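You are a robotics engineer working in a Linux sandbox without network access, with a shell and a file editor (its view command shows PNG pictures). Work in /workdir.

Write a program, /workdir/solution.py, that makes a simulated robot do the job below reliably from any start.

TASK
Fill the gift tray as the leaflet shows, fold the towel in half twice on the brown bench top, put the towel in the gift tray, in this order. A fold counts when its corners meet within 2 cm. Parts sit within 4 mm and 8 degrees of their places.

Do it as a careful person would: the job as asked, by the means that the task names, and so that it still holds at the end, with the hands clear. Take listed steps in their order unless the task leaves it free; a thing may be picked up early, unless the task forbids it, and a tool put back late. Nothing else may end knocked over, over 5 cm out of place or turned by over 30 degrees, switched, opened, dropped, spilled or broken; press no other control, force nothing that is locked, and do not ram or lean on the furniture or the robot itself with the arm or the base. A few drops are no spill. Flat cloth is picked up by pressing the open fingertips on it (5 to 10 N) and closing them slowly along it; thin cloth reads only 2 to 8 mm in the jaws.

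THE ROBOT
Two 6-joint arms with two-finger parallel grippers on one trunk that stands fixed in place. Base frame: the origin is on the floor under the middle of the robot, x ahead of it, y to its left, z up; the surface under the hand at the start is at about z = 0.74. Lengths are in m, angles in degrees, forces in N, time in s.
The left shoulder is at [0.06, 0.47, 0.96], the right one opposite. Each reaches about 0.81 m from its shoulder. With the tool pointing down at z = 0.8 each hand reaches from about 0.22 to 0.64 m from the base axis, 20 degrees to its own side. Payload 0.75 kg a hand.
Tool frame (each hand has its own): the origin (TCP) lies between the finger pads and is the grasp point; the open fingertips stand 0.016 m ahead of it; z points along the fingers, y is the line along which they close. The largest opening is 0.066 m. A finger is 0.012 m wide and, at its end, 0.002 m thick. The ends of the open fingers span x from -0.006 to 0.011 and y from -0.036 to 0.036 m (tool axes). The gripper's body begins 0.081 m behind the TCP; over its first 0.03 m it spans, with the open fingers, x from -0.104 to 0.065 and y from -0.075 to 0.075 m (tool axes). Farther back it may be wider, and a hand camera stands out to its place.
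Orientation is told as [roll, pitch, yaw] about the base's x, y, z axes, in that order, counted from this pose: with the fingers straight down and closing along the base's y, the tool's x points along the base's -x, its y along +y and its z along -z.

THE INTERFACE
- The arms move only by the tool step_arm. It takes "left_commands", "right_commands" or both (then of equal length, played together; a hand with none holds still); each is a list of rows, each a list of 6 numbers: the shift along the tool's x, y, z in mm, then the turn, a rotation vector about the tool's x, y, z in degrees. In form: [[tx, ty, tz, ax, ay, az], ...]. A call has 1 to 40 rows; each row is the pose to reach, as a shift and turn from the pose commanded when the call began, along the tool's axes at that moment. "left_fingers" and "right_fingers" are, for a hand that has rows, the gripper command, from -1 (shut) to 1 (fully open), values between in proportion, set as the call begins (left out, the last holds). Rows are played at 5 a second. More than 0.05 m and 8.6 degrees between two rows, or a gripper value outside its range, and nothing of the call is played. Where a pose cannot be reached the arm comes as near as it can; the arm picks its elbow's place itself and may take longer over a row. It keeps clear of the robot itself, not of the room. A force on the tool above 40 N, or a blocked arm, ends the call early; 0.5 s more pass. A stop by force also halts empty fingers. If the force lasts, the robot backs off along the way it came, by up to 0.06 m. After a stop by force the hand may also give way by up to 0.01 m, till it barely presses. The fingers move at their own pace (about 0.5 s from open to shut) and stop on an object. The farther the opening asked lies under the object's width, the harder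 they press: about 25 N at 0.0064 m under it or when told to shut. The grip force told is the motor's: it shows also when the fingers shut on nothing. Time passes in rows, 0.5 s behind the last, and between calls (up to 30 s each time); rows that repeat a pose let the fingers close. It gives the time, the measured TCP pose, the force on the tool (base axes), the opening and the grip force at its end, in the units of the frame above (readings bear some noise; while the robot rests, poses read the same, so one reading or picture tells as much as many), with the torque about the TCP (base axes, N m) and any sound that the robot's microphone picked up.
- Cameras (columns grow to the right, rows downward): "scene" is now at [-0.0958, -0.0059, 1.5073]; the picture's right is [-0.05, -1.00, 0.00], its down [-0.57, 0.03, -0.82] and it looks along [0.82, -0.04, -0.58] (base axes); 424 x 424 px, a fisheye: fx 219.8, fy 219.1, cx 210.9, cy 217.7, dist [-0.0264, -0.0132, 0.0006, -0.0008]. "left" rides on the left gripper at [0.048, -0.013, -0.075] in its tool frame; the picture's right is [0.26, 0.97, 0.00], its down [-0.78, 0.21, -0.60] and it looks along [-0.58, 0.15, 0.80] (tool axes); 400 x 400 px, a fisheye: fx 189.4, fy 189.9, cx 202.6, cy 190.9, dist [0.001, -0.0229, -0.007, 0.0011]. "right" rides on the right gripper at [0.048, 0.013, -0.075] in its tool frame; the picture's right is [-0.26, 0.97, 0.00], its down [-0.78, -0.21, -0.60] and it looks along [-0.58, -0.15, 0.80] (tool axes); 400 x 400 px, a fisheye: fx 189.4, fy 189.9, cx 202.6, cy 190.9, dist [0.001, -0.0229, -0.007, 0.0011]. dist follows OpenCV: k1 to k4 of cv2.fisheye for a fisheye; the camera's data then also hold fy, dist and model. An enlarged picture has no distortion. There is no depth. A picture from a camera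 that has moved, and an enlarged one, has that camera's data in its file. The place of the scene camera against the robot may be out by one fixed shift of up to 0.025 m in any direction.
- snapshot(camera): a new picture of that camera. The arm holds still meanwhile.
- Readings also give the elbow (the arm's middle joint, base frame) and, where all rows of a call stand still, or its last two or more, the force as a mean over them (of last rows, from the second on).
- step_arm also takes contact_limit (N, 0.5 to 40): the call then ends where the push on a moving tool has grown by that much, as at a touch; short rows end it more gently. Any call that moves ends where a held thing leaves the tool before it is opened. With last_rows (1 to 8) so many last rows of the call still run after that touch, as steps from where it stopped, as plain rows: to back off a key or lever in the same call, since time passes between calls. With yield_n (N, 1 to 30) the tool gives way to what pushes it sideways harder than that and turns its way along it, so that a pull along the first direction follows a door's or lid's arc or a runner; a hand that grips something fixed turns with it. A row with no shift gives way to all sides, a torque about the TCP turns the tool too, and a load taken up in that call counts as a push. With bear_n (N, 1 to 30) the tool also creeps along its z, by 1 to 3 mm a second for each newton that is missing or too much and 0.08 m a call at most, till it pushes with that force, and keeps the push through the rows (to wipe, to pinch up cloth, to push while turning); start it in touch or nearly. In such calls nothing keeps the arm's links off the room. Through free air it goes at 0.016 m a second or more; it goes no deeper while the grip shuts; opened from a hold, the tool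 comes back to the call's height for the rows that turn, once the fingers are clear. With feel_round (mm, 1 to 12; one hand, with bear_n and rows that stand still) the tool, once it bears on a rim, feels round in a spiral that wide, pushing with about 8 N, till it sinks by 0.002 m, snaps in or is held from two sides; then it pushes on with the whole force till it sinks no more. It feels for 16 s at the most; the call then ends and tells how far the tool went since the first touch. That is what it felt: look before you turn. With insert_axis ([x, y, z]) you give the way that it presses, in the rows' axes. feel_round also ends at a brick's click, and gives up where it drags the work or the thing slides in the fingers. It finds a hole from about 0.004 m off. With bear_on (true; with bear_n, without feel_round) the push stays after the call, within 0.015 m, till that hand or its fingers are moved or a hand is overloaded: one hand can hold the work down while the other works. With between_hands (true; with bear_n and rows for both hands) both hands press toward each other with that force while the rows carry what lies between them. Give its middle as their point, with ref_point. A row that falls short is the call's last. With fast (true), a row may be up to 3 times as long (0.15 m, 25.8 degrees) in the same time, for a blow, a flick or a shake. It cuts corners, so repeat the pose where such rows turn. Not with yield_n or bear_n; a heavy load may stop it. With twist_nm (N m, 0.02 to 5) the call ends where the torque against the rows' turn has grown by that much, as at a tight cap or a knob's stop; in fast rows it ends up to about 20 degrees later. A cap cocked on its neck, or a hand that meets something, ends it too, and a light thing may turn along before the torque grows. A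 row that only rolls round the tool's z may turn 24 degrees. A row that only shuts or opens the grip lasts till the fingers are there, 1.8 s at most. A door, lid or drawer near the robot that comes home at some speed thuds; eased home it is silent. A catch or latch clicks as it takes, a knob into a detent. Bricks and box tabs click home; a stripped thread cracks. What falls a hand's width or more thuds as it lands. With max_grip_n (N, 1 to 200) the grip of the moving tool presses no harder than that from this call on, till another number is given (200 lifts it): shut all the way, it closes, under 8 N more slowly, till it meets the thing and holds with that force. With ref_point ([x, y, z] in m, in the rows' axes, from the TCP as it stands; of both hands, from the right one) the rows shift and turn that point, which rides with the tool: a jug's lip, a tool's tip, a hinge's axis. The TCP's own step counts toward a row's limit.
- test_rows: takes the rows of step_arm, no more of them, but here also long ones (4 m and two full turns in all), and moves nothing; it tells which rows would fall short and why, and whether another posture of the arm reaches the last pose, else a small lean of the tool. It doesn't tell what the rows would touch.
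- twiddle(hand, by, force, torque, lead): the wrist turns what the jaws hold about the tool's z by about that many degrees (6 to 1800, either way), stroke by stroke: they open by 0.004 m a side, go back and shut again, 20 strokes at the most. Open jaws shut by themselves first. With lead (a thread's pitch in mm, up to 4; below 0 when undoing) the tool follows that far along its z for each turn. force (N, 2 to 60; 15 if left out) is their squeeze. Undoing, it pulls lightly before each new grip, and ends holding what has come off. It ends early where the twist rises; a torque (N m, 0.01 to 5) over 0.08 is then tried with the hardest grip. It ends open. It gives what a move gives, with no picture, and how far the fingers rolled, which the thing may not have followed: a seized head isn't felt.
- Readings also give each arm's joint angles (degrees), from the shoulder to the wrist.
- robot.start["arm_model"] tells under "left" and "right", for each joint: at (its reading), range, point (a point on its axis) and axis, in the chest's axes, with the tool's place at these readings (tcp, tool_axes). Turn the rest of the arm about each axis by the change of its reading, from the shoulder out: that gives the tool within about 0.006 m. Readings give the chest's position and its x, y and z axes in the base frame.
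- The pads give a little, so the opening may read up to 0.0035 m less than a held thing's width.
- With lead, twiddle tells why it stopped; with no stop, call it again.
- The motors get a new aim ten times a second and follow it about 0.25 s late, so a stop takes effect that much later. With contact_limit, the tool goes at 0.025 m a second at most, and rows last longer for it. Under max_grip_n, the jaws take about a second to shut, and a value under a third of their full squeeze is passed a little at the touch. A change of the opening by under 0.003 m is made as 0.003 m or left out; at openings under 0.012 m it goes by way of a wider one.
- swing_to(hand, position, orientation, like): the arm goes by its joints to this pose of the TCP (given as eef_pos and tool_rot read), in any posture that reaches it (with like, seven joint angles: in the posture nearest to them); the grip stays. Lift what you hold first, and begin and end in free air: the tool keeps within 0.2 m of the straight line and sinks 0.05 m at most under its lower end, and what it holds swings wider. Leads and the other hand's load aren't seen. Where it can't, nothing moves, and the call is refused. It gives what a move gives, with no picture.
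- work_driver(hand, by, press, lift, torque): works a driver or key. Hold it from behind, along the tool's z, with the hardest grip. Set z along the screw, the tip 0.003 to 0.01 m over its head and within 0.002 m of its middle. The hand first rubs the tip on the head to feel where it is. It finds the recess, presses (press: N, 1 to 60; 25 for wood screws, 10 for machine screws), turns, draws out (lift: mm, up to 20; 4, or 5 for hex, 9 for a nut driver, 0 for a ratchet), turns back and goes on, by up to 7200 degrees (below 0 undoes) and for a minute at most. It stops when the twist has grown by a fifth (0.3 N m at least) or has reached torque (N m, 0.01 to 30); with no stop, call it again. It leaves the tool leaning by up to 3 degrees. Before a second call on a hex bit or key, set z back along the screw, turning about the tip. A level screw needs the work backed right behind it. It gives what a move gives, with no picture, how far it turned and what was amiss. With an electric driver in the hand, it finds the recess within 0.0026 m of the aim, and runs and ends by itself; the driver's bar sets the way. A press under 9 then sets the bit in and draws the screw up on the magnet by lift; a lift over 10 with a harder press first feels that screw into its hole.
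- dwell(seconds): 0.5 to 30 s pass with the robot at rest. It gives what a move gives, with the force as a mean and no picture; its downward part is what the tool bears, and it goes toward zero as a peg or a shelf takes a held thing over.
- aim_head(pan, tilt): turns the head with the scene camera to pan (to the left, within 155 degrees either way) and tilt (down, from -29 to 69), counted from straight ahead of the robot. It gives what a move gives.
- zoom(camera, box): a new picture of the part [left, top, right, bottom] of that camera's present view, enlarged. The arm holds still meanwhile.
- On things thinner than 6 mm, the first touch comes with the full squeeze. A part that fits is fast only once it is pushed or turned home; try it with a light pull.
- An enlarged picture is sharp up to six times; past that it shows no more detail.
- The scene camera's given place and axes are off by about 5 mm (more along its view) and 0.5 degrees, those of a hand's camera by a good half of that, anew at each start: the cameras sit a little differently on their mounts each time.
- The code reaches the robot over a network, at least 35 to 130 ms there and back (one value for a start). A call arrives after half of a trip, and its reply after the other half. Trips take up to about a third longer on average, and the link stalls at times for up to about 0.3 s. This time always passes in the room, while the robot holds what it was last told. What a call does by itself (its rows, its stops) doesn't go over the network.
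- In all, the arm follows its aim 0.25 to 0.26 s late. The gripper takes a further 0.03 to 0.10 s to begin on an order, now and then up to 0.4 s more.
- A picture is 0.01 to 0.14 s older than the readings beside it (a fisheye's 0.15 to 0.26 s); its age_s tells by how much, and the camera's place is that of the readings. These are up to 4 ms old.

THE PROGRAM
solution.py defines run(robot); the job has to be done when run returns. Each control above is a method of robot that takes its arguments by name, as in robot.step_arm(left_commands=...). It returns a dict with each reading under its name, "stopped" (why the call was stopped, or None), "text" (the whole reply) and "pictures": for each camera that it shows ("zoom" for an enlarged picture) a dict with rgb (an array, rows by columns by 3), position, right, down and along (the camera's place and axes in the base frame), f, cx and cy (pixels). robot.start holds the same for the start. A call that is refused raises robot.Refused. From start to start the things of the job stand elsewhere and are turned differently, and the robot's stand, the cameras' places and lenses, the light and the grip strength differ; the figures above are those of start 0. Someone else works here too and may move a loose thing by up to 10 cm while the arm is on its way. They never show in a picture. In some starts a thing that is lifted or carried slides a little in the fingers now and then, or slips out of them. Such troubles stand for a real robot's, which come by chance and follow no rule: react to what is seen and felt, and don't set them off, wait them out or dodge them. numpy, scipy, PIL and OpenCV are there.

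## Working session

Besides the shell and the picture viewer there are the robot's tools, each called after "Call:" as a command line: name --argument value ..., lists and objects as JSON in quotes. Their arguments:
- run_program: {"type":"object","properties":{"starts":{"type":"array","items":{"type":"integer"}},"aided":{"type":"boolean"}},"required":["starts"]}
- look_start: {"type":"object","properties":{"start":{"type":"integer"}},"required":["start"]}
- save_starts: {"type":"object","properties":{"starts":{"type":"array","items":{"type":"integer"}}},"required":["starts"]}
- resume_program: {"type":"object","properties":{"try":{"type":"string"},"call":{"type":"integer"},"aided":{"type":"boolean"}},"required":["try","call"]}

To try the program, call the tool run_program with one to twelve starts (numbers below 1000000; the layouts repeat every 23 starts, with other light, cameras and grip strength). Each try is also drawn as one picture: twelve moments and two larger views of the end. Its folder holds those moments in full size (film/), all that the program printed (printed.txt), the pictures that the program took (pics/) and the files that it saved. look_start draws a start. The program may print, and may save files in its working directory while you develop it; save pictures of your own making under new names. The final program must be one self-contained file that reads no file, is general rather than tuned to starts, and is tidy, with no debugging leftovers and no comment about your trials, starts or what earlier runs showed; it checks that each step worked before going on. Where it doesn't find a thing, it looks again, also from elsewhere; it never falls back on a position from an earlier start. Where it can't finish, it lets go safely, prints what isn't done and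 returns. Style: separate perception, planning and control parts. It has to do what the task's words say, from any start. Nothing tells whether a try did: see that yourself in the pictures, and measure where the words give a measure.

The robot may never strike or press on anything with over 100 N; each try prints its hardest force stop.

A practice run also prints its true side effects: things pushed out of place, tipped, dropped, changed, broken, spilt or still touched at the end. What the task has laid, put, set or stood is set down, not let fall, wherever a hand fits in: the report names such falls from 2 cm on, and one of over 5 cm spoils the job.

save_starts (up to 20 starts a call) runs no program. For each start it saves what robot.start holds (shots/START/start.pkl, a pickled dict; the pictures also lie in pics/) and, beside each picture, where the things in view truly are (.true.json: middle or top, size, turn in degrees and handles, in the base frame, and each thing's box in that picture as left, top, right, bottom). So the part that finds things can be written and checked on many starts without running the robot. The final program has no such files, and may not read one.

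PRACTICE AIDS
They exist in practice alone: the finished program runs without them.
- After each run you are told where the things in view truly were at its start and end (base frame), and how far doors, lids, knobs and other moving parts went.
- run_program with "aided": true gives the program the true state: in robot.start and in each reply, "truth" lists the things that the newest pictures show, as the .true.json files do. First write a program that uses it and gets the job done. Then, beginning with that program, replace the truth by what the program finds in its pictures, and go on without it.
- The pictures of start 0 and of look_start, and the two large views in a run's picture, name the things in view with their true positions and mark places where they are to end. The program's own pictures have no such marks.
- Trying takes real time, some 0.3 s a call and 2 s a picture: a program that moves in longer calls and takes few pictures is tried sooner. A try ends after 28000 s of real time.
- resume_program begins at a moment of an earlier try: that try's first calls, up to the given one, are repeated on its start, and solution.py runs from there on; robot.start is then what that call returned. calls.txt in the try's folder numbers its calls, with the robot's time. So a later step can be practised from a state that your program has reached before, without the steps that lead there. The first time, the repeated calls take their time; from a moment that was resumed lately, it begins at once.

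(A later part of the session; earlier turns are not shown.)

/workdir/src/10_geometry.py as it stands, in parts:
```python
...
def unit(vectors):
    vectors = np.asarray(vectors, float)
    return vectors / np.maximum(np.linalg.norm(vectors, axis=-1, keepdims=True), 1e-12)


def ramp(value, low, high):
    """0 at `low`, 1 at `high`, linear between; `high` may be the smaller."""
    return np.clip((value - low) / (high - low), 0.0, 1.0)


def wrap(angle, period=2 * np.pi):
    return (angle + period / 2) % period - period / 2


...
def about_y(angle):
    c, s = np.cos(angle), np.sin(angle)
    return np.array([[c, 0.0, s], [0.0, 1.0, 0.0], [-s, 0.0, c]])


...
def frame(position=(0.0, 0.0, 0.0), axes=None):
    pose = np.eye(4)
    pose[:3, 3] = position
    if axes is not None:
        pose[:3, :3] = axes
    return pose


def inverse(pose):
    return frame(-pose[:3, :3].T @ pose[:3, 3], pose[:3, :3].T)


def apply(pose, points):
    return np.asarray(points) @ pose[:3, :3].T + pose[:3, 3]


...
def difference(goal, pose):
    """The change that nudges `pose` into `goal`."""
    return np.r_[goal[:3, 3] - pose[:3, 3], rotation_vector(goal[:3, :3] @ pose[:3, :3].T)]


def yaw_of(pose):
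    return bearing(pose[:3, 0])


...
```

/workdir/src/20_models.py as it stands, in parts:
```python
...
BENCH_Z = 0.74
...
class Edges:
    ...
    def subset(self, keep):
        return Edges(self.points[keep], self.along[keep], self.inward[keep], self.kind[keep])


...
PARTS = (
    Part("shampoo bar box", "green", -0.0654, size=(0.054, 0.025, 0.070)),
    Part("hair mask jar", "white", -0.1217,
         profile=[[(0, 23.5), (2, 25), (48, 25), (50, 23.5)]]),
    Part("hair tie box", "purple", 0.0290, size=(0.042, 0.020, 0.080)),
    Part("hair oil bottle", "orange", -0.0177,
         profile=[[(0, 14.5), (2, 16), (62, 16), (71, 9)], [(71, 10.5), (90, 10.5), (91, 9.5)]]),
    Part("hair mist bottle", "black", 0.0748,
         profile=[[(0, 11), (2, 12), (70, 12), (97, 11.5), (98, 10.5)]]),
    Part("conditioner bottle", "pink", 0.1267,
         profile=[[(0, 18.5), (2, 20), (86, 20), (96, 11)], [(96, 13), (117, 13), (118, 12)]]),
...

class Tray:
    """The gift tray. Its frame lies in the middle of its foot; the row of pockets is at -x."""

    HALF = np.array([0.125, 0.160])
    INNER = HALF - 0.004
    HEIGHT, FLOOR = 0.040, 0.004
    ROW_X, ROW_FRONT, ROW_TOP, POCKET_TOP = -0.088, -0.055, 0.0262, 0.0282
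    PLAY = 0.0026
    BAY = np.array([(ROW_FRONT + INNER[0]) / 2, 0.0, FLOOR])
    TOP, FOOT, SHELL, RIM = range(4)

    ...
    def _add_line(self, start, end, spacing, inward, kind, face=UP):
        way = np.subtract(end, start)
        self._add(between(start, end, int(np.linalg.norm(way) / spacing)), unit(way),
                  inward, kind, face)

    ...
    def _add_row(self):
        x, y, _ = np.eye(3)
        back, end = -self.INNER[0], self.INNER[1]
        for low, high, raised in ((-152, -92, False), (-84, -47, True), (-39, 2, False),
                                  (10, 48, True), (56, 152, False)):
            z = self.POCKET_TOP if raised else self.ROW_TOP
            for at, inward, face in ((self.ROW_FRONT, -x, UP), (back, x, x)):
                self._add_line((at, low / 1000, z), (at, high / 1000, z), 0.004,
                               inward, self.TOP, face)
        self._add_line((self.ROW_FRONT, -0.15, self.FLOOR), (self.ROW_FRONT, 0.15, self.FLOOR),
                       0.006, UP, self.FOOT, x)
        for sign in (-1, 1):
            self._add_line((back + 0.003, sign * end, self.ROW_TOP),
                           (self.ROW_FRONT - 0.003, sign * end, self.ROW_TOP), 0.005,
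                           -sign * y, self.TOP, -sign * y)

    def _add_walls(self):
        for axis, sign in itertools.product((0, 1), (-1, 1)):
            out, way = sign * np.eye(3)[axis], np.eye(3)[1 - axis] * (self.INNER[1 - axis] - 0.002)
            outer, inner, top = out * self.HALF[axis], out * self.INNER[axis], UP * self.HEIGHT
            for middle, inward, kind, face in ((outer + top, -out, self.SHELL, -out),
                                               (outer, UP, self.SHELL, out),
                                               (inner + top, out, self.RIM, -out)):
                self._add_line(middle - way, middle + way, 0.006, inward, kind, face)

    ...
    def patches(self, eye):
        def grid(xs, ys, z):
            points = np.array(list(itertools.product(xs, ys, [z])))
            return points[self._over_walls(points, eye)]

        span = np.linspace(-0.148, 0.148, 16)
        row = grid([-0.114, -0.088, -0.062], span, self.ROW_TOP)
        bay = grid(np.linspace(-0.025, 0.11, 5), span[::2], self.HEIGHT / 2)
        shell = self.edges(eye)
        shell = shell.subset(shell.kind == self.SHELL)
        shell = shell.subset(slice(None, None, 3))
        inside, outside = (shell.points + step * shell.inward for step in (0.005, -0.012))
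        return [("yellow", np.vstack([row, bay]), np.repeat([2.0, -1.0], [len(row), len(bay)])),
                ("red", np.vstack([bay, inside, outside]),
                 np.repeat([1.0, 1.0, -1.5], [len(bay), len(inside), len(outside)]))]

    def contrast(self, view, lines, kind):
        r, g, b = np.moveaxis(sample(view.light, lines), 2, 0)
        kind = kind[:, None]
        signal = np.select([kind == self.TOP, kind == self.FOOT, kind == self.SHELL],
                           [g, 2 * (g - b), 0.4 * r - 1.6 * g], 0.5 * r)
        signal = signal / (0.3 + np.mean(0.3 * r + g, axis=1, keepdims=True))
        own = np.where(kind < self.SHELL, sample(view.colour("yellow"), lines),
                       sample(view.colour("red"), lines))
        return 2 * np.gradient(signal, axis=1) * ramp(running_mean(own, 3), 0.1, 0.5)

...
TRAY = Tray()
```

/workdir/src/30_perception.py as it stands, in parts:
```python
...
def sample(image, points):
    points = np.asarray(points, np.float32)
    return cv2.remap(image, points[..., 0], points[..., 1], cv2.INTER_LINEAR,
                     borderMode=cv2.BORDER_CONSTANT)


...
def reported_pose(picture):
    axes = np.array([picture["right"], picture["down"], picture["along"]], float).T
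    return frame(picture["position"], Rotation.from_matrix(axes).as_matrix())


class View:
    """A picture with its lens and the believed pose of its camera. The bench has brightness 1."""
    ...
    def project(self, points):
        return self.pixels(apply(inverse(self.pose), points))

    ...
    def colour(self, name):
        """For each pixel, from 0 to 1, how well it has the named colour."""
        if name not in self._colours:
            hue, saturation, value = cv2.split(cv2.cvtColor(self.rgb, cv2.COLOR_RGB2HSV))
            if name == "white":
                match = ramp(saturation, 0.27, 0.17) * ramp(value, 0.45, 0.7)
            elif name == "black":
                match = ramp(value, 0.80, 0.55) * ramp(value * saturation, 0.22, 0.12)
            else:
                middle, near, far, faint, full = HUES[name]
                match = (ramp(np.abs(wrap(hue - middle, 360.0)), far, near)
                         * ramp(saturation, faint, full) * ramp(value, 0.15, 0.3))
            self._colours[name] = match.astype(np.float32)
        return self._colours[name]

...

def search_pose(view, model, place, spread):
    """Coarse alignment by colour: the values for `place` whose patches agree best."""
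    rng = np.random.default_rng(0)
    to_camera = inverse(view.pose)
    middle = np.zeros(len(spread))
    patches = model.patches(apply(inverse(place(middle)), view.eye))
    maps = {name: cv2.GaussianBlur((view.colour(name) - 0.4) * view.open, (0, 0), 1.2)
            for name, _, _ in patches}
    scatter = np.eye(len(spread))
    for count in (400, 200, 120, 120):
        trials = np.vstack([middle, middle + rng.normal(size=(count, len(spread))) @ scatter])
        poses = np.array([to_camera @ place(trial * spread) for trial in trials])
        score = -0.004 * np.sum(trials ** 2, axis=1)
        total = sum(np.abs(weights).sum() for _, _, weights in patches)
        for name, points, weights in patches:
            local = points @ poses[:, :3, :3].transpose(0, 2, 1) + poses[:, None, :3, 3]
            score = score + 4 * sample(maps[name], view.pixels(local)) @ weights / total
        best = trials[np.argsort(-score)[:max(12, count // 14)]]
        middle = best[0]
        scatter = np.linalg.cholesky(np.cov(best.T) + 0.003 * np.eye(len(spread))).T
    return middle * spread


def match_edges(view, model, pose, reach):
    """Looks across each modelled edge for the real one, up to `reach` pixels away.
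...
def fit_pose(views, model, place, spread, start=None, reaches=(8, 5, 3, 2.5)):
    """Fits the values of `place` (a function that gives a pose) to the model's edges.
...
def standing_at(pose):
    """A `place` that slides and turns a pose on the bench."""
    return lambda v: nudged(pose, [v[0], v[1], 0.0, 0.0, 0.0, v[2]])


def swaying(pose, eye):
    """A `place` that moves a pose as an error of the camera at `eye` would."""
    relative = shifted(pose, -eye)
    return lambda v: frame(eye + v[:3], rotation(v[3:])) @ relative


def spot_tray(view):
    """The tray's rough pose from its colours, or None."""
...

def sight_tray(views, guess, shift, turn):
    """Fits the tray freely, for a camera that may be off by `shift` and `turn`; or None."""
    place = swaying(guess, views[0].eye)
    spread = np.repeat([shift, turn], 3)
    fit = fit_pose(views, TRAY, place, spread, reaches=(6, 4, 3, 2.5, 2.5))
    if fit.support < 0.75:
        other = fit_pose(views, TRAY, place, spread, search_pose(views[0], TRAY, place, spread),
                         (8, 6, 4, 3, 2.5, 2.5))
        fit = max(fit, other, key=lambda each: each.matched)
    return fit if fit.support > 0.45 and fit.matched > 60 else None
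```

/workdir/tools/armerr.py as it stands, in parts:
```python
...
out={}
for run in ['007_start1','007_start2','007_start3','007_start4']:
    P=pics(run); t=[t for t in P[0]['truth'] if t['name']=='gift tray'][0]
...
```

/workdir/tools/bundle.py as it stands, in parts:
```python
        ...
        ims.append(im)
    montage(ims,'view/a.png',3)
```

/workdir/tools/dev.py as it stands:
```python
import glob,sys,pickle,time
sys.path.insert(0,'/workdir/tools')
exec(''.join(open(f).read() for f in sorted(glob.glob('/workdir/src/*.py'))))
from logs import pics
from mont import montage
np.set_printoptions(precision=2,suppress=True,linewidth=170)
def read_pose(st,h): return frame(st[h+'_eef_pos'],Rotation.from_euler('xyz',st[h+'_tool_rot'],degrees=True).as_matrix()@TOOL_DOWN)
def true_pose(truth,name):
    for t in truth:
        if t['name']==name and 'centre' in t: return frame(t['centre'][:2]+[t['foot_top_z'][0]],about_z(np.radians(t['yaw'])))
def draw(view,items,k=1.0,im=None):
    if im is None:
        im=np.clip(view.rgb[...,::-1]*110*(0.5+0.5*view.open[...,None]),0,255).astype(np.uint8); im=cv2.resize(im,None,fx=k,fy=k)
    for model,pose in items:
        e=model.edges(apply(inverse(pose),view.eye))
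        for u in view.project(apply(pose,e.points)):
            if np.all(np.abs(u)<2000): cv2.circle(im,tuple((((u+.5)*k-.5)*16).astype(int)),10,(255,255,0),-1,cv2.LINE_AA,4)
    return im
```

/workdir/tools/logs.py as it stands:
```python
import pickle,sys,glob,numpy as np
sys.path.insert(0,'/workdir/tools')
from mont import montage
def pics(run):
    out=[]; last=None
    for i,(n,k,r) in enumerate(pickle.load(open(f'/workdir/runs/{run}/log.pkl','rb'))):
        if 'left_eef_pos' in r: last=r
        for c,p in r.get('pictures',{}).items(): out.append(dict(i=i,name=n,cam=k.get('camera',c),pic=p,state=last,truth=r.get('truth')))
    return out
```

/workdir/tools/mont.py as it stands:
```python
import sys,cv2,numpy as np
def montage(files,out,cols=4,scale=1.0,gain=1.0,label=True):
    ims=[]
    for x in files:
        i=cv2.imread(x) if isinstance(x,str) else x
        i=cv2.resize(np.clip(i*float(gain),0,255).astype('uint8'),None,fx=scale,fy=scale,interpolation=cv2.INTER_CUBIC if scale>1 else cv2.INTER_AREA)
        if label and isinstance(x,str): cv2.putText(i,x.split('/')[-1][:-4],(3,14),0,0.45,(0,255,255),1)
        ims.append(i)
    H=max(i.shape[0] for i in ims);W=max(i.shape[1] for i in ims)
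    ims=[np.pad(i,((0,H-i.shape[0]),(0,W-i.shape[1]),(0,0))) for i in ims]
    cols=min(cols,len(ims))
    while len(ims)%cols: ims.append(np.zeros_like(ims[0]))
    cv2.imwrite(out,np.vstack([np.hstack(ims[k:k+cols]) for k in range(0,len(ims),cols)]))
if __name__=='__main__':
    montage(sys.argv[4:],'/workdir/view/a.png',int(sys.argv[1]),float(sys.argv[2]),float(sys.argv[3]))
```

```bash
cd /workdir; python3 - <<'E'
s=open('src/20_models.py').read()
s=s.replace('''        self._add_line((self.ROW_FRONT, -0.15, self.FLOOR), (self.ROW_FRONT, 0.15, self.FLOOR),
                       0.006, UP, self.FOOT, x)
''','')
s=s.replace("(outer, UP, self.SHELL, out)","(outer, UP, self.FOOT, out)")
old=s[s.index("        signal = np.select([kind == self.TOP"):s.index("        return 2 * np.gradient(signal")]
s=s.replace(old,'''        signal = np.select([kind == self.TOP, kind == self.SHELL], [g, 0.4 * r - 1.6 * g], 0.5 * r)
        signal = signal / (0.3 + np.mean(0.3 * r + g, axis=1, keepdims=True))
        signal = np.where(kind == self.FOOT, 2 * r / (r + 3 * g + 0.02), signal)
        own = np.where(kind == self.TOP, sample(view.colour("yellow"), lines),
                       sample(view.colour("red"), lines))
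''')
s=s.replace("shell = shell.subset(shell.kind == self.SHELL)","shell = shell.subset(np.isin(shell.kind, (self.SHELL, self.FOOT)))")
s=s.replace('''

class Tray:''','''

class Leaflet(Part):
    """The leaflet's front sheet, which leans back on the far side of the bench."""

    LEAN = np.radians(20.0)

    def __init__(self):
        super().__init__("leaflet", "paper", None, size=(0.002, 0.42, 0.282))

    def edges(self, eye, spacing=0.01):
        return super().edges(eye, spacing)

    def patches(self, eye):
        edges = self.edges(eye, 0.025)
        points = np.vstack([edges.points + edges.inward * step for step in (0.01, 0.04, -0.02)])
        return [(self.colour, points, np.repeat([1.0, 0.6, -0.6], len(edges.points)))]

    def distance(self, points):
        return super().distance(np.concatenate([np.minimum(points[..., :1], 0.0),
                                                points[..., 1:]], -1))


LEAFLET = Leaflet()


class Tray:''')
open('src/20_models.py','w').write(s)
s=open('src/30_perception.py').read()
s=s.replace('''            elif name == "black":''','''            elif name == "paper":
                match = ramp(saturation, 0.27, 0.17) * ramp(value, 1.5, 2.0)
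            elif name == "black":''')
s=s[:s.index("def sight_tray")]+'''def sight_tray(views, guess, shift, turn):
    """Fits the tray freely, for a camera that may be off by `shift` and `turn`; or None."""
    place = swaying(guess, views[0].eye)
    spread = np.repeat([shift, turn], 3)
    fit = fit_pose(views, TRAY, place, spread, reaches=(6, 4, 3, 2.5, 2.5))
    for seed in range(4):
        if fit.support > 0.82:
            break
        other = fit_pose(views, TRAY, place, spread,
                         search_pose(views[0], TRAY, place, spread, seed), (10, 8, 6, 4, 3, 2.5, 2.5))
        fit = max(fit, other, key=lambda each: each.matched)
    return fit if fit.support > 0.66 and fit.matched > 50 else None


def spot_leaflet(view):
    """The pose of the leaflet's sheet, or None."""
    spread = np.array([0.05, 0.08, 0.12])
    fits = []
    for y in np.arange(-0.45, 0.2, 0.15):
        place = standing_at(frame([0.72, y, BENCH_Z], about_y(LEAFLET.LEAN)))
        fits.append(fit_pose([view], LEAFLET, place, spread,
                             search_pose(view, LEAFLET, place, spread), (6, 4, 3)))
    best = max(fits, key=lambda fit: fit.matched)
    return best.pose if best.support > 0.4 else None


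def column_scores(view, part, spots):
    """How much the view looks as if the part stood at each spot, whatever its turn."""
    ahead = unit((spots - view.eye) * [1.0, 1.0, 0.0])
    axes = np.stack([ahead, np.cross(UP, ahead), np.broadcast_to(UP, ahead.shape)], 1)
    heights = np.linspace(0.08, 0.95, 5) * part.height
    core, beyond = 0.5 * part.half.min(), part.radius + 0.006
    inside = [(0.0, side * core, z) for z in heights for side in (-1, 1)]
    outside = [(0.0, side * beyond, z) for z in heights[::2] for side in (-1, 1)]
    outside += [(beyond, 0.0, part.height), (-beyond, 0.0, 0.0)] * 2
    colour = view.colour(part.colour) * view.open
    scores = np.zeros(len(spots))
    for at in range(0, len(spots), 20000):
        some = slice(at, at + 20000)
        seen = sample(colour, view.project(spots[some, None] + np.array(inside + outside)
                                           @ axes[some]))
        scores[some] = seen[:, :len(inside)].mean(1) - seen[:, len(inside):].mean(1)
    return scores


def fit_standing(view, part, guess, turns=(0.0,)):
    """Fits a part that stands on the bench near `guess`, trying these turns."""
    spread = [0.01, 0.01, 1e-6 if part.round else 0.5]
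    fits = [fit_pose([view], part, standing_at(guess), spread, [0.0, 0.0, turn], (5, 4, 3, 2.5, 2.5))
            for turn in (turns[:1] if part.round else turns)]
    return max(fits, key=lambda fit: fit.support)


def spot_standing(view, part, spots):
    """The best fit of a part standing at one of the spots, or None."""
    scores = column_scores(view, part, spots)
    best = None
    for _ in range(3):
        top = np.argmax(scores)
        if scores[top] < 0.3 or best is not None and best.support > 0.7:
            break
        fit = fit_standing(view, part, frame(spots[top]), np.radians(np.arange(-75, 90, 30)))
        if best is None or fit.support > best.support:
            best = fit
        scores[np.linalg.norm(spots - spots[top], axis=1) < 0.02] = 0.0
    return best if best is not None and best.support > 0.4 and best.matched > 20 else None
'''
s=s.replace("def search_pose(view, model, place, spread):","def search_pose(view, model, place, spread, seed=0):").replace("default_rng(0)","default_rng(seed)")
open('src/30_perception.py','w').write(s)
E
cat > /tmp/t3.py <<'E'
exec(open('tools/dev.py').read())
ims=[]; spots=np.array(list(itertools.product(np.arange(.2,.8,.004),np.arange(-.35,.3,.004),[BENCH_Z]))); DATA={p.name:[] for p in PARTS}
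for run in ['007_start1','007_start2','007_start3','007_start4']:
    P=[p for p in pics(run)]; truth=sum([p['truth'] for p in P[:12]],[]); T=true_pose(truth,'gift tray')
    S=[p for p in P if p['cam']=='scene' and p['name']!='start']
    v=View(S[0]['pic'],reported_pose(S[0]['pic'])); t0=time.time(); g=spot_tray(v); t1=time.time(); L=spot_leaflet(v); t2=time.time()
    z=View(S[1]['pic'],reported_pose(S[1]['pic']),v.balance); f=sight_tray([z],g,0.02,0.01); cam=T@inverse(f.pose)@z.pose
    d=difference(cam,z.pose); print(run,'tray',f.matched,round(f.support,2),d[:3]*1000,np.degrees(d[3:]),round(t1-t0,2),round(t2-t1,2),L[:3,3])
    ims.append(draw(v,[(TRAY,g),(LEAFLET,L)]))
    for k,n in enumerate(['hair mask jar','shampoo bar box','hair oil bottle','hair tie box','hair mist bottle','conditioner bottle']):
        part=[p for p in PARTS if p.name==n][0]; z=View(S[2+k]['pic'],cam,v.balance); t0=time.time(); f=spot_standing(z,part,spots); tp=true_pose(truth,n)
        if f is None: print(n,'none'); continue
        print('  ',n,round(f.support,2),(f.pose[:2,3]-tp[:2,3])*1000,0 if part.round else round(np.degrees(wrap(yaw_of(f.pose)-yaw_of(tp),np.pi)),1),round(time.time()-t0,2))
        DATA[n].append((z,f.pose))
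        if run[-1] in '14' and part.round:
            c=z.project(f.pose[:3,3]+part.middle).astype(int)*2; im=np.pad(draw(z,[(part,f.pose)],2),((300,300),(300,300),(0,0))); ims.append(im[c[1]+88:c[1]+512,c[0]+88:c[0]+512])
montage(ims,'view/a.png',4)
# profile fit
for part in PARTS:
    if not part.round: continue
    prof=[p*1000 for p in part.profile]; out=[]
    for z,pose in DATA[part.name]:
        pts,px,n,_=match_edges(z,part,pose,6); e=np.sum((z.project(apply(pose,pts))-px)*n,1)/z.focal[0]*np.linalg.norm(z.eye-pose[:3,3])*1000
        out+=list(zip(pts[:,2]*1000,e))
    out=np.array(out); print(part.name,[(int(a),round(float(np.median(out[(out[:,0]>=a-.01)&(out[:,0]<a+6),1])),1)) for a in range(0,int(part.height*1000)+1,6) if ((out[:,0]>=a-.01)&(out[:,0]<a+6)).sum()>2])
E
python3 /tmp/t3.py
```

```text
007_start1 tray 536 0.99 [-14.56  -8.22   8.72] [0.57 0.26 0.36] 0.27 0.13 [ 0.81 -0.11  0.74]
   hair mask jar 1.0 [-0.64  0.59] 0 0.06
   shampoo bar box 0.66 [-0.84  0.06] 0.0 0.15
   hair oil bottle 0.98 [-0.84  1.16] 0 0.05
   hair tie box 0.74 [0.26 0.94] 1.2 0.11
   hair mist bottle 0.79 [-0.21  0.74] 0 0.04
   conditioner bottle 0.97 [-0.81  1.53] 0 0.05
007_start2 tray 649 0.98 [4.47 8.72 4.91] [-0.2  -0.08  0.59] 0.25 0.13 [ 0.65 -0.26  0.74]
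   hair mask jar 0.91 [-2.94  0.06] 0 0.05
   shampoo bar box 0.99 [-3.1 -0.9] -0.7 0.08
   hair oil bottle 0.88 [-2.96  1.09] 0 0.04
   hair tie box 0.77 [-3.22  0.85] 1.1 0.08
   hair mist bottle 0.66 [-3.53  1.07] 0 0.05
   conditioner bottle 0.89 [-4.65 -0.58] 0 0.05
007_start3 tray 566 0.97 [-19.23   2.18  15.08] [-0.33  0.27  0.27] 0.26 0.13 [ 0.75 -0.16  0.74]
   hair mask jar 0.98 [-2.51 -0.19] 0 0.06
   shampoo bar box 0.89 [-2.75  1.08] 1.1 0.08
   hair oil bottle 0.79 [-1.84  0.21] 0 0.05
   hair tie box 0.89 [-2.21  0.72] 2.6 0.07
   hair mist bottle 0.73 [-2.93  1.93] 0 0.04
   conditioner bottle 0.92 [-2.85  2.43] 0 0.05
007_start4 tray 639 0.97 [ 1.21 -9.49  8.37] [ 0.48 -0.06  0.17] 0.25 0.14 [ 0.71 -0.3   0.74]
   hair mask jar 0.96 [1.49 1.53] 0 0.06
   shampoo bar box 0.83 [3.8  0.46] -1.4 0.12
   hair oil bottle 0.89 [2.93 0.33] 0 0.05
   hair tie box 0.83 [3.64 1.07] -0.0 0.08
   hair mist bottle 0.76 [1.78 0.56] 0 0.04
   conditioner bottle 0.91 [1.82 0.7 ] 0 0.05
hair mask jar [(0, -0.1), (6, 0.1), (12, 0.1), (18, 0.2), (24, 0.1), (30, -0.2), (36, -0.2), (42, -0.2), (48, -0.2)]
hair oil bottle [(0, 0.1), (6, -1.2), (12, -0.8), (18, -0.2), (24, -0.1), (30, -0.1), (36, -0.0), (42, -0.1), (48, 0.0), (54, 0.4), (60, 0.0), (72, 0.5), (78, 0.5), (84, 0.5), (90, 0.5)]
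hair mist bottle [(0, -0.1), (6, -2.1), (12, -1.8), (18, -1.5), (24, -0.7), (30, -0.3), (36, -0.2), (42, -0.3), (48, -0.2), (54, -0.4), (60, -0.3), (66, -0.2), (72, -0.2), (78, -0.2), (84, 0.0), (90, 0.4), (96, 0.1)]
conditioner bottle [(0, -0.0), (6, -0.3), (12, -0.3), (18, -0.2), (24, -0.2), (30, -0.3), (36, -0.3), (42, -0.4), (48, -0.4), (54, -0.3), (60, -0.3), (66, -0.2), (72, 0.0), (78, 0.1), (84, 0.5), (96, 0.7), (102, 0.2), (108, 0.3), (114, 0.0)]
```

View /workdir/view/a.png

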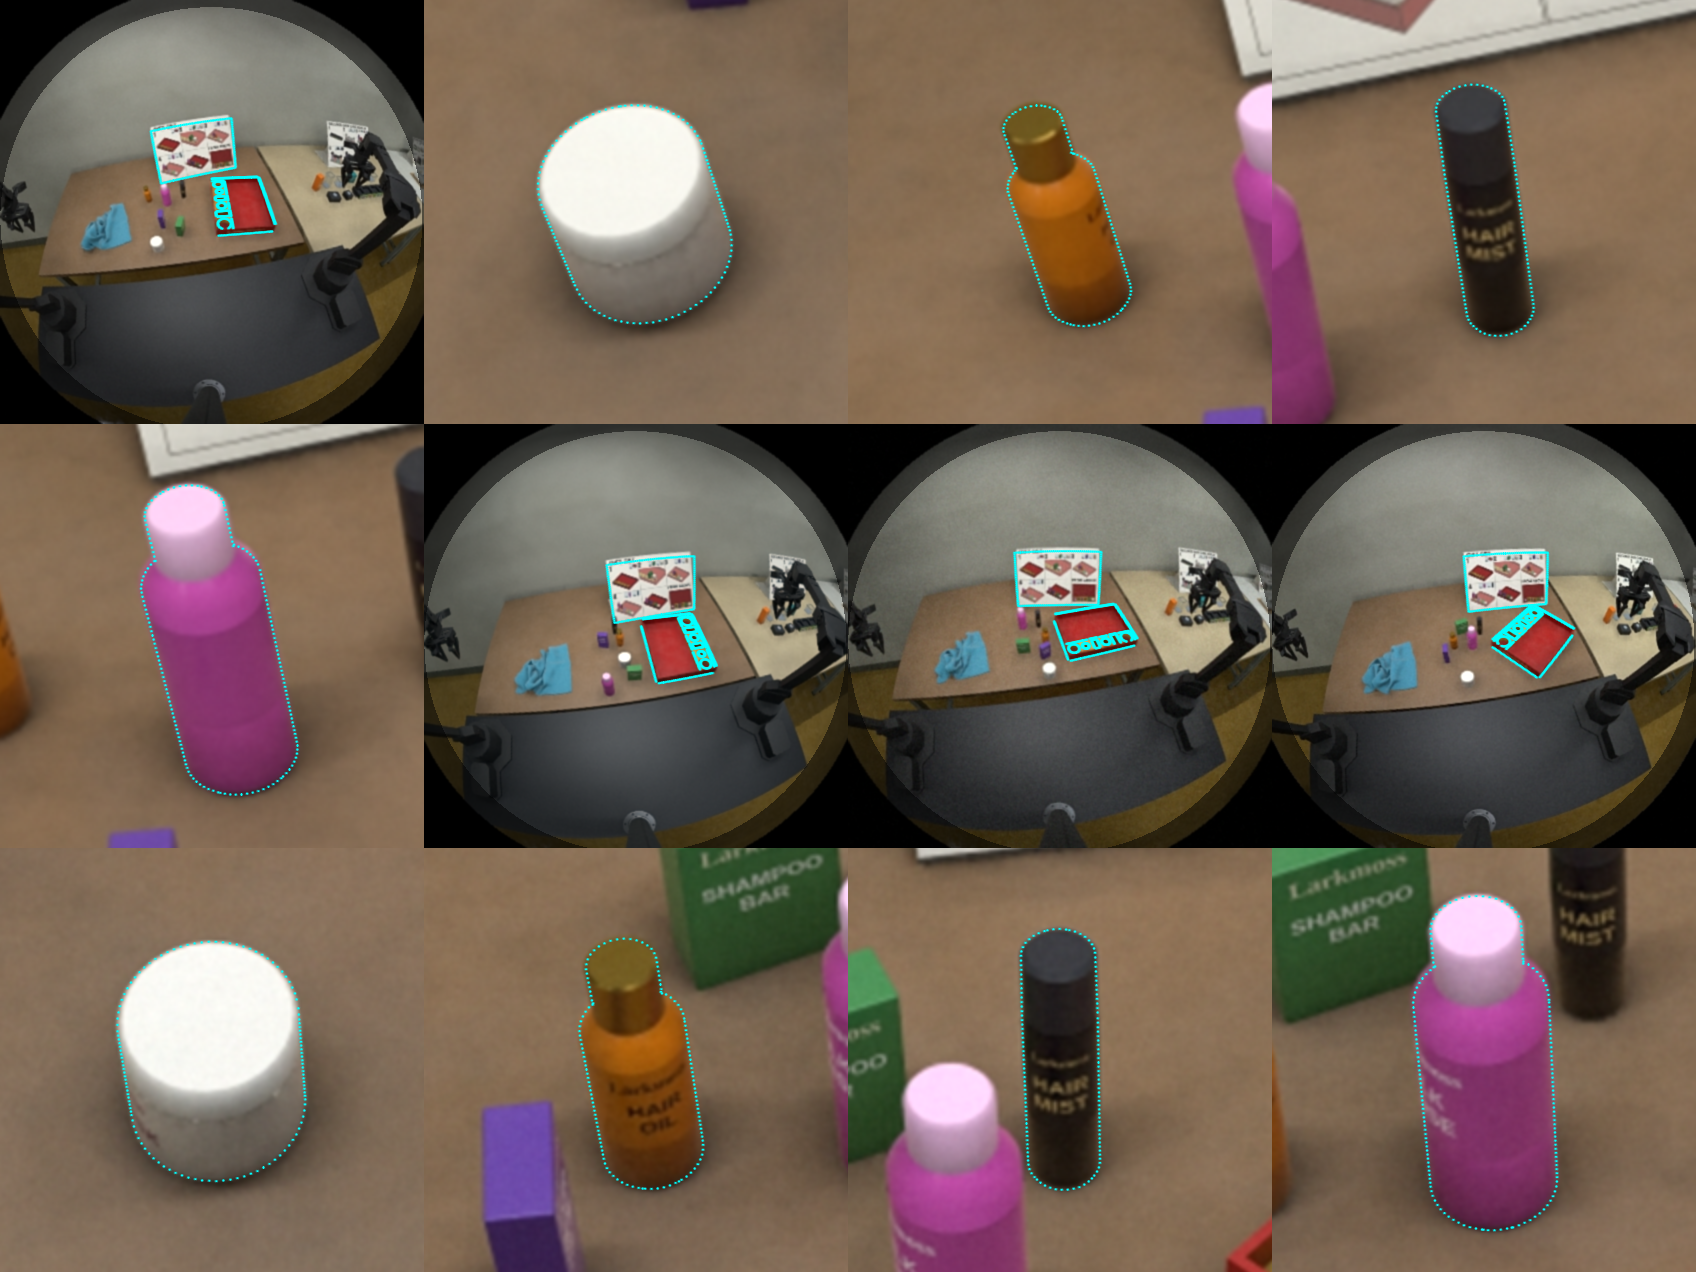

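```bash
cd /workdir && ls -la . src exp tools && wc -l src/*.py exp/*.py tools/*.py && cat src/00_head.py src/10_geometry.py
```

```text
.:
total 48
drwxr-xr-x 10 agent agent 4096 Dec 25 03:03 .
drwxr-xr-x 22 root  root  4096 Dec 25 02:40 ..
drwxr-xr-x  2 agent agent 4096 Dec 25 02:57 exp
drwxr-xr-x  2 agent agent 4096 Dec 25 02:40 pics
drwxr-xr-x 10 agent agent 4096 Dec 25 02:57 runs
drwxr-xr-x 25 agent agent 4096 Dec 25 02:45 shots
-rw-r--r--  1 agent agent 6294 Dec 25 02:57 solution.py
drwxr-xr-x  2 agent agent 4096 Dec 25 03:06 src
drwxr-xr-x  3 agent agent 4096 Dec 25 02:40 start0
drwxr-xr-x  2 agent agent 4096 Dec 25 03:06 tools
drwxr-xr-x  2 agent agent 4096 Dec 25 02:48 view

exp:
total 24
drwxr-xr-x  2 agent agent 4096 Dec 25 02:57 .
drwxr-xr-x 10 agent agent 4096 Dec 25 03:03 ..
-rw-r--r--  1 agent agent 1574 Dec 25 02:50 e1.py
-rw-r--r--  1 agent agent 1944 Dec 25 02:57 e2.py
-rw-r--r--  1 agent agent 4350 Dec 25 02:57 lib.py

src:
total 52
drwxr-xr-x  2 agent agent  4096 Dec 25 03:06 .
drwxr-xr-x 10 agent agent  4096 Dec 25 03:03 ..
-rw-r--r--  1 agent agent   276 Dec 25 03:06 00_head.py
-rw-r--r--  1 agent agent  3402 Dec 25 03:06 10_geometry.py
-rw-r--r--  1 agent agent 15187 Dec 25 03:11 20_models.py
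-rw-r--r--  1 agent agent 16749 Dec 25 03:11 30_perception.py

tools:
total 44
drwxr-xr-x  2 agent agent 4096 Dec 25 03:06 .
drwxr-xr-x 10 agent agent 4096 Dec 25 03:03 ..
-rw-r--r--  1 agent agent 2207 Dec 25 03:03 armerr.py
-rw-r--r--  1 agent agent 1554 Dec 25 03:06 armfit.py
-rw-r--r--  1 agent agent 6283 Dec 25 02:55 bundle.py
-rw-r--r--  1 agent agent 1014 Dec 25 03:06 dev.py
-rw-r--r--  1 agent agent  413 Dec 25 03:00 logs.py
-rw-r--r--  1 agent agent  896 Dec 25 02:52 mont.py
-rw-r--r--  1 agent agent 1610 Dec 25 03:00 servo.py
-rw-r--r--  1 agent agent  935 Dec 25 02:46 sheet.py
   10 src/00_head.py
  121 src/10_geometry.py
  316 src/20_models.py
  349 src/30_perception.py
   31 exp/e1.py
   28 exp/e2.py
   74 exp/lib.py
   34 tools/armerr.py
   25 tools/armfit.py
   98 tools/bundle.py
   18 tools/dev.py
    9 tools/logs.py
   15 tools/mont.py
   28 tools/servo.py
   21 tools/sheet.py
 1177 total
"""Fills the gift tray, folds the towel in half twice on the bench and lays it in the tray."""

import copy
import itertools
from dataclasses import dataclass

import cv2
import numpy as np
from scipy.optimize import least_squares
from scipy.spatial.transform import Rotation


# ======================================================================================
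# Geometry
# ======================================================================================

UP = np.array([0.0, 0.0, 1.0])
TOOL_DOWN = np.diag([-1.0, 1.0, -1.0])


def unit(vectors):
    vectors = np.asarray(vectors, float)
    return vectors / np.maximum(np.linalg.norm(vectors, axis=-1, keepdims=True), 1e-12)


def ramp(value, low, high):
    """0 at `low`, 1 at `high`, linear between; `high` may be the smaller."""
    return np.clip((value - low) / (high - low), 0.0, 1.0)


def wrap(angle, period=2 * np.pi):
    return (angle + period / 2) % period - period / 2


def bearing(vector):
    return float(np.arctan2(vector[1], vector[0]))


def heading(angle):
    return np.array([np.cos(angle), np.sin(angle), 0.0])


def rotation(vector):
    return cv2.Rodrigues(np.asarray(vector, float))[0]


def rotation_vector(matrix):
    return Rotation.from_matrix(matrix).as_rotvec()


def about_x(angle):
    c, s = np.cos(angle), np.sin(angle)
    return np.array([[1.0, 0.0, 0.0], [0.0, c, -s], [0.0, s, c]])


def about_y(angle):
    c, s = np.cos(angle), np.sin(angle)
    return np.array([[c, 0.0, s], [0.0, 1.0, 0.0], [-s, 0.0, c]])


def about_z(angle):
    c, s = np.cos(angle), np.sin(angle)
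    return np.array([[c, -s, 0.0], [s, c, 0.0], [0.0, 0.0, 1.0]])


def frame(position=(0.0, 0.0, 0.0), axes=None):
    pose = np.eye(4)
    pose[:3, 3] = position
    if axes is not None:
        pose[:3, :3] = axes
    return pose


def inverse(pose):
    return frame(-pose[:3, :3].T @ pose[:3, 3], pose[:3, :3].T)


def apply(pose, points):
    return np.asarray(points) @ pose[:3, :3].T + pose[:3, 3]


def shifted(pose, shift):
    return frame(pose[:3, 3] + shift, pose[:3, :3])


def nudged(pose, change):
    """The pose shifted by change[:3] and turned about its origin by change[3:]."""
    return frame(pose[:3, 3] + change[:3], rotation(change[3:]) @ pose[:3, :3])


def difference(goal, pose):
    """The change that nudges `pose` into `goal`."""
    return np.r_[goal[:3, 3] - pose[:3, 3], rotation_vector(goal[:3, :3] @ pose[:3, :3].T)]


def yaw_of(pose):
    return bearing(pose[:3, 0])


def tool_axes(yaw, tilt=0.0, spin=0.0):
    """Fingers down, spun about themselves, then leaning by `tilt` toward the bearing `yaw`."""
    return about_z(yaw) @ about_y(-tilt) @ about_z(spin) @ TOOL_DOWN


def box_corners(low, high):
    return np.array(list(itertools.product(*zip(low, high))), float)


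def between(start, end, count):
    """`count` points spread evenly between two points, without the ends."""
    start, end = np.asarray(start, float), np.asarray(end, float)
    return start + ((np.arange(count) + 0.5) / count)[:, None] * (end - start)


def circle(count):
    angles = np.linspace(0.0, 2 * np.pi, count, endpoint=False)
    return np.c_[np.cos(angles), np.sin(angles), np.zeros(count)]


def slab_distance(excess):
    """Signed distance from a solid, given how far a point exceeds each of its bounds."""
    return np.linalg.norm(np.maximum(excess, 0.0), axis=-1) + np.minimum(excess.max(-1), 0.0)


def cross2(a, b):
    return a[..., 0] * b[..., 1] - a[..., 1] * b[..., 0]


def inside_convex(polygon, points):
    turns = cross2(np.roll(polygon, -1, axis=0) - polygon, points[:, None] - polygon)
    return np.all(turns >= 0, axis=1) | np.all(turns <= 0, axis=1)
```

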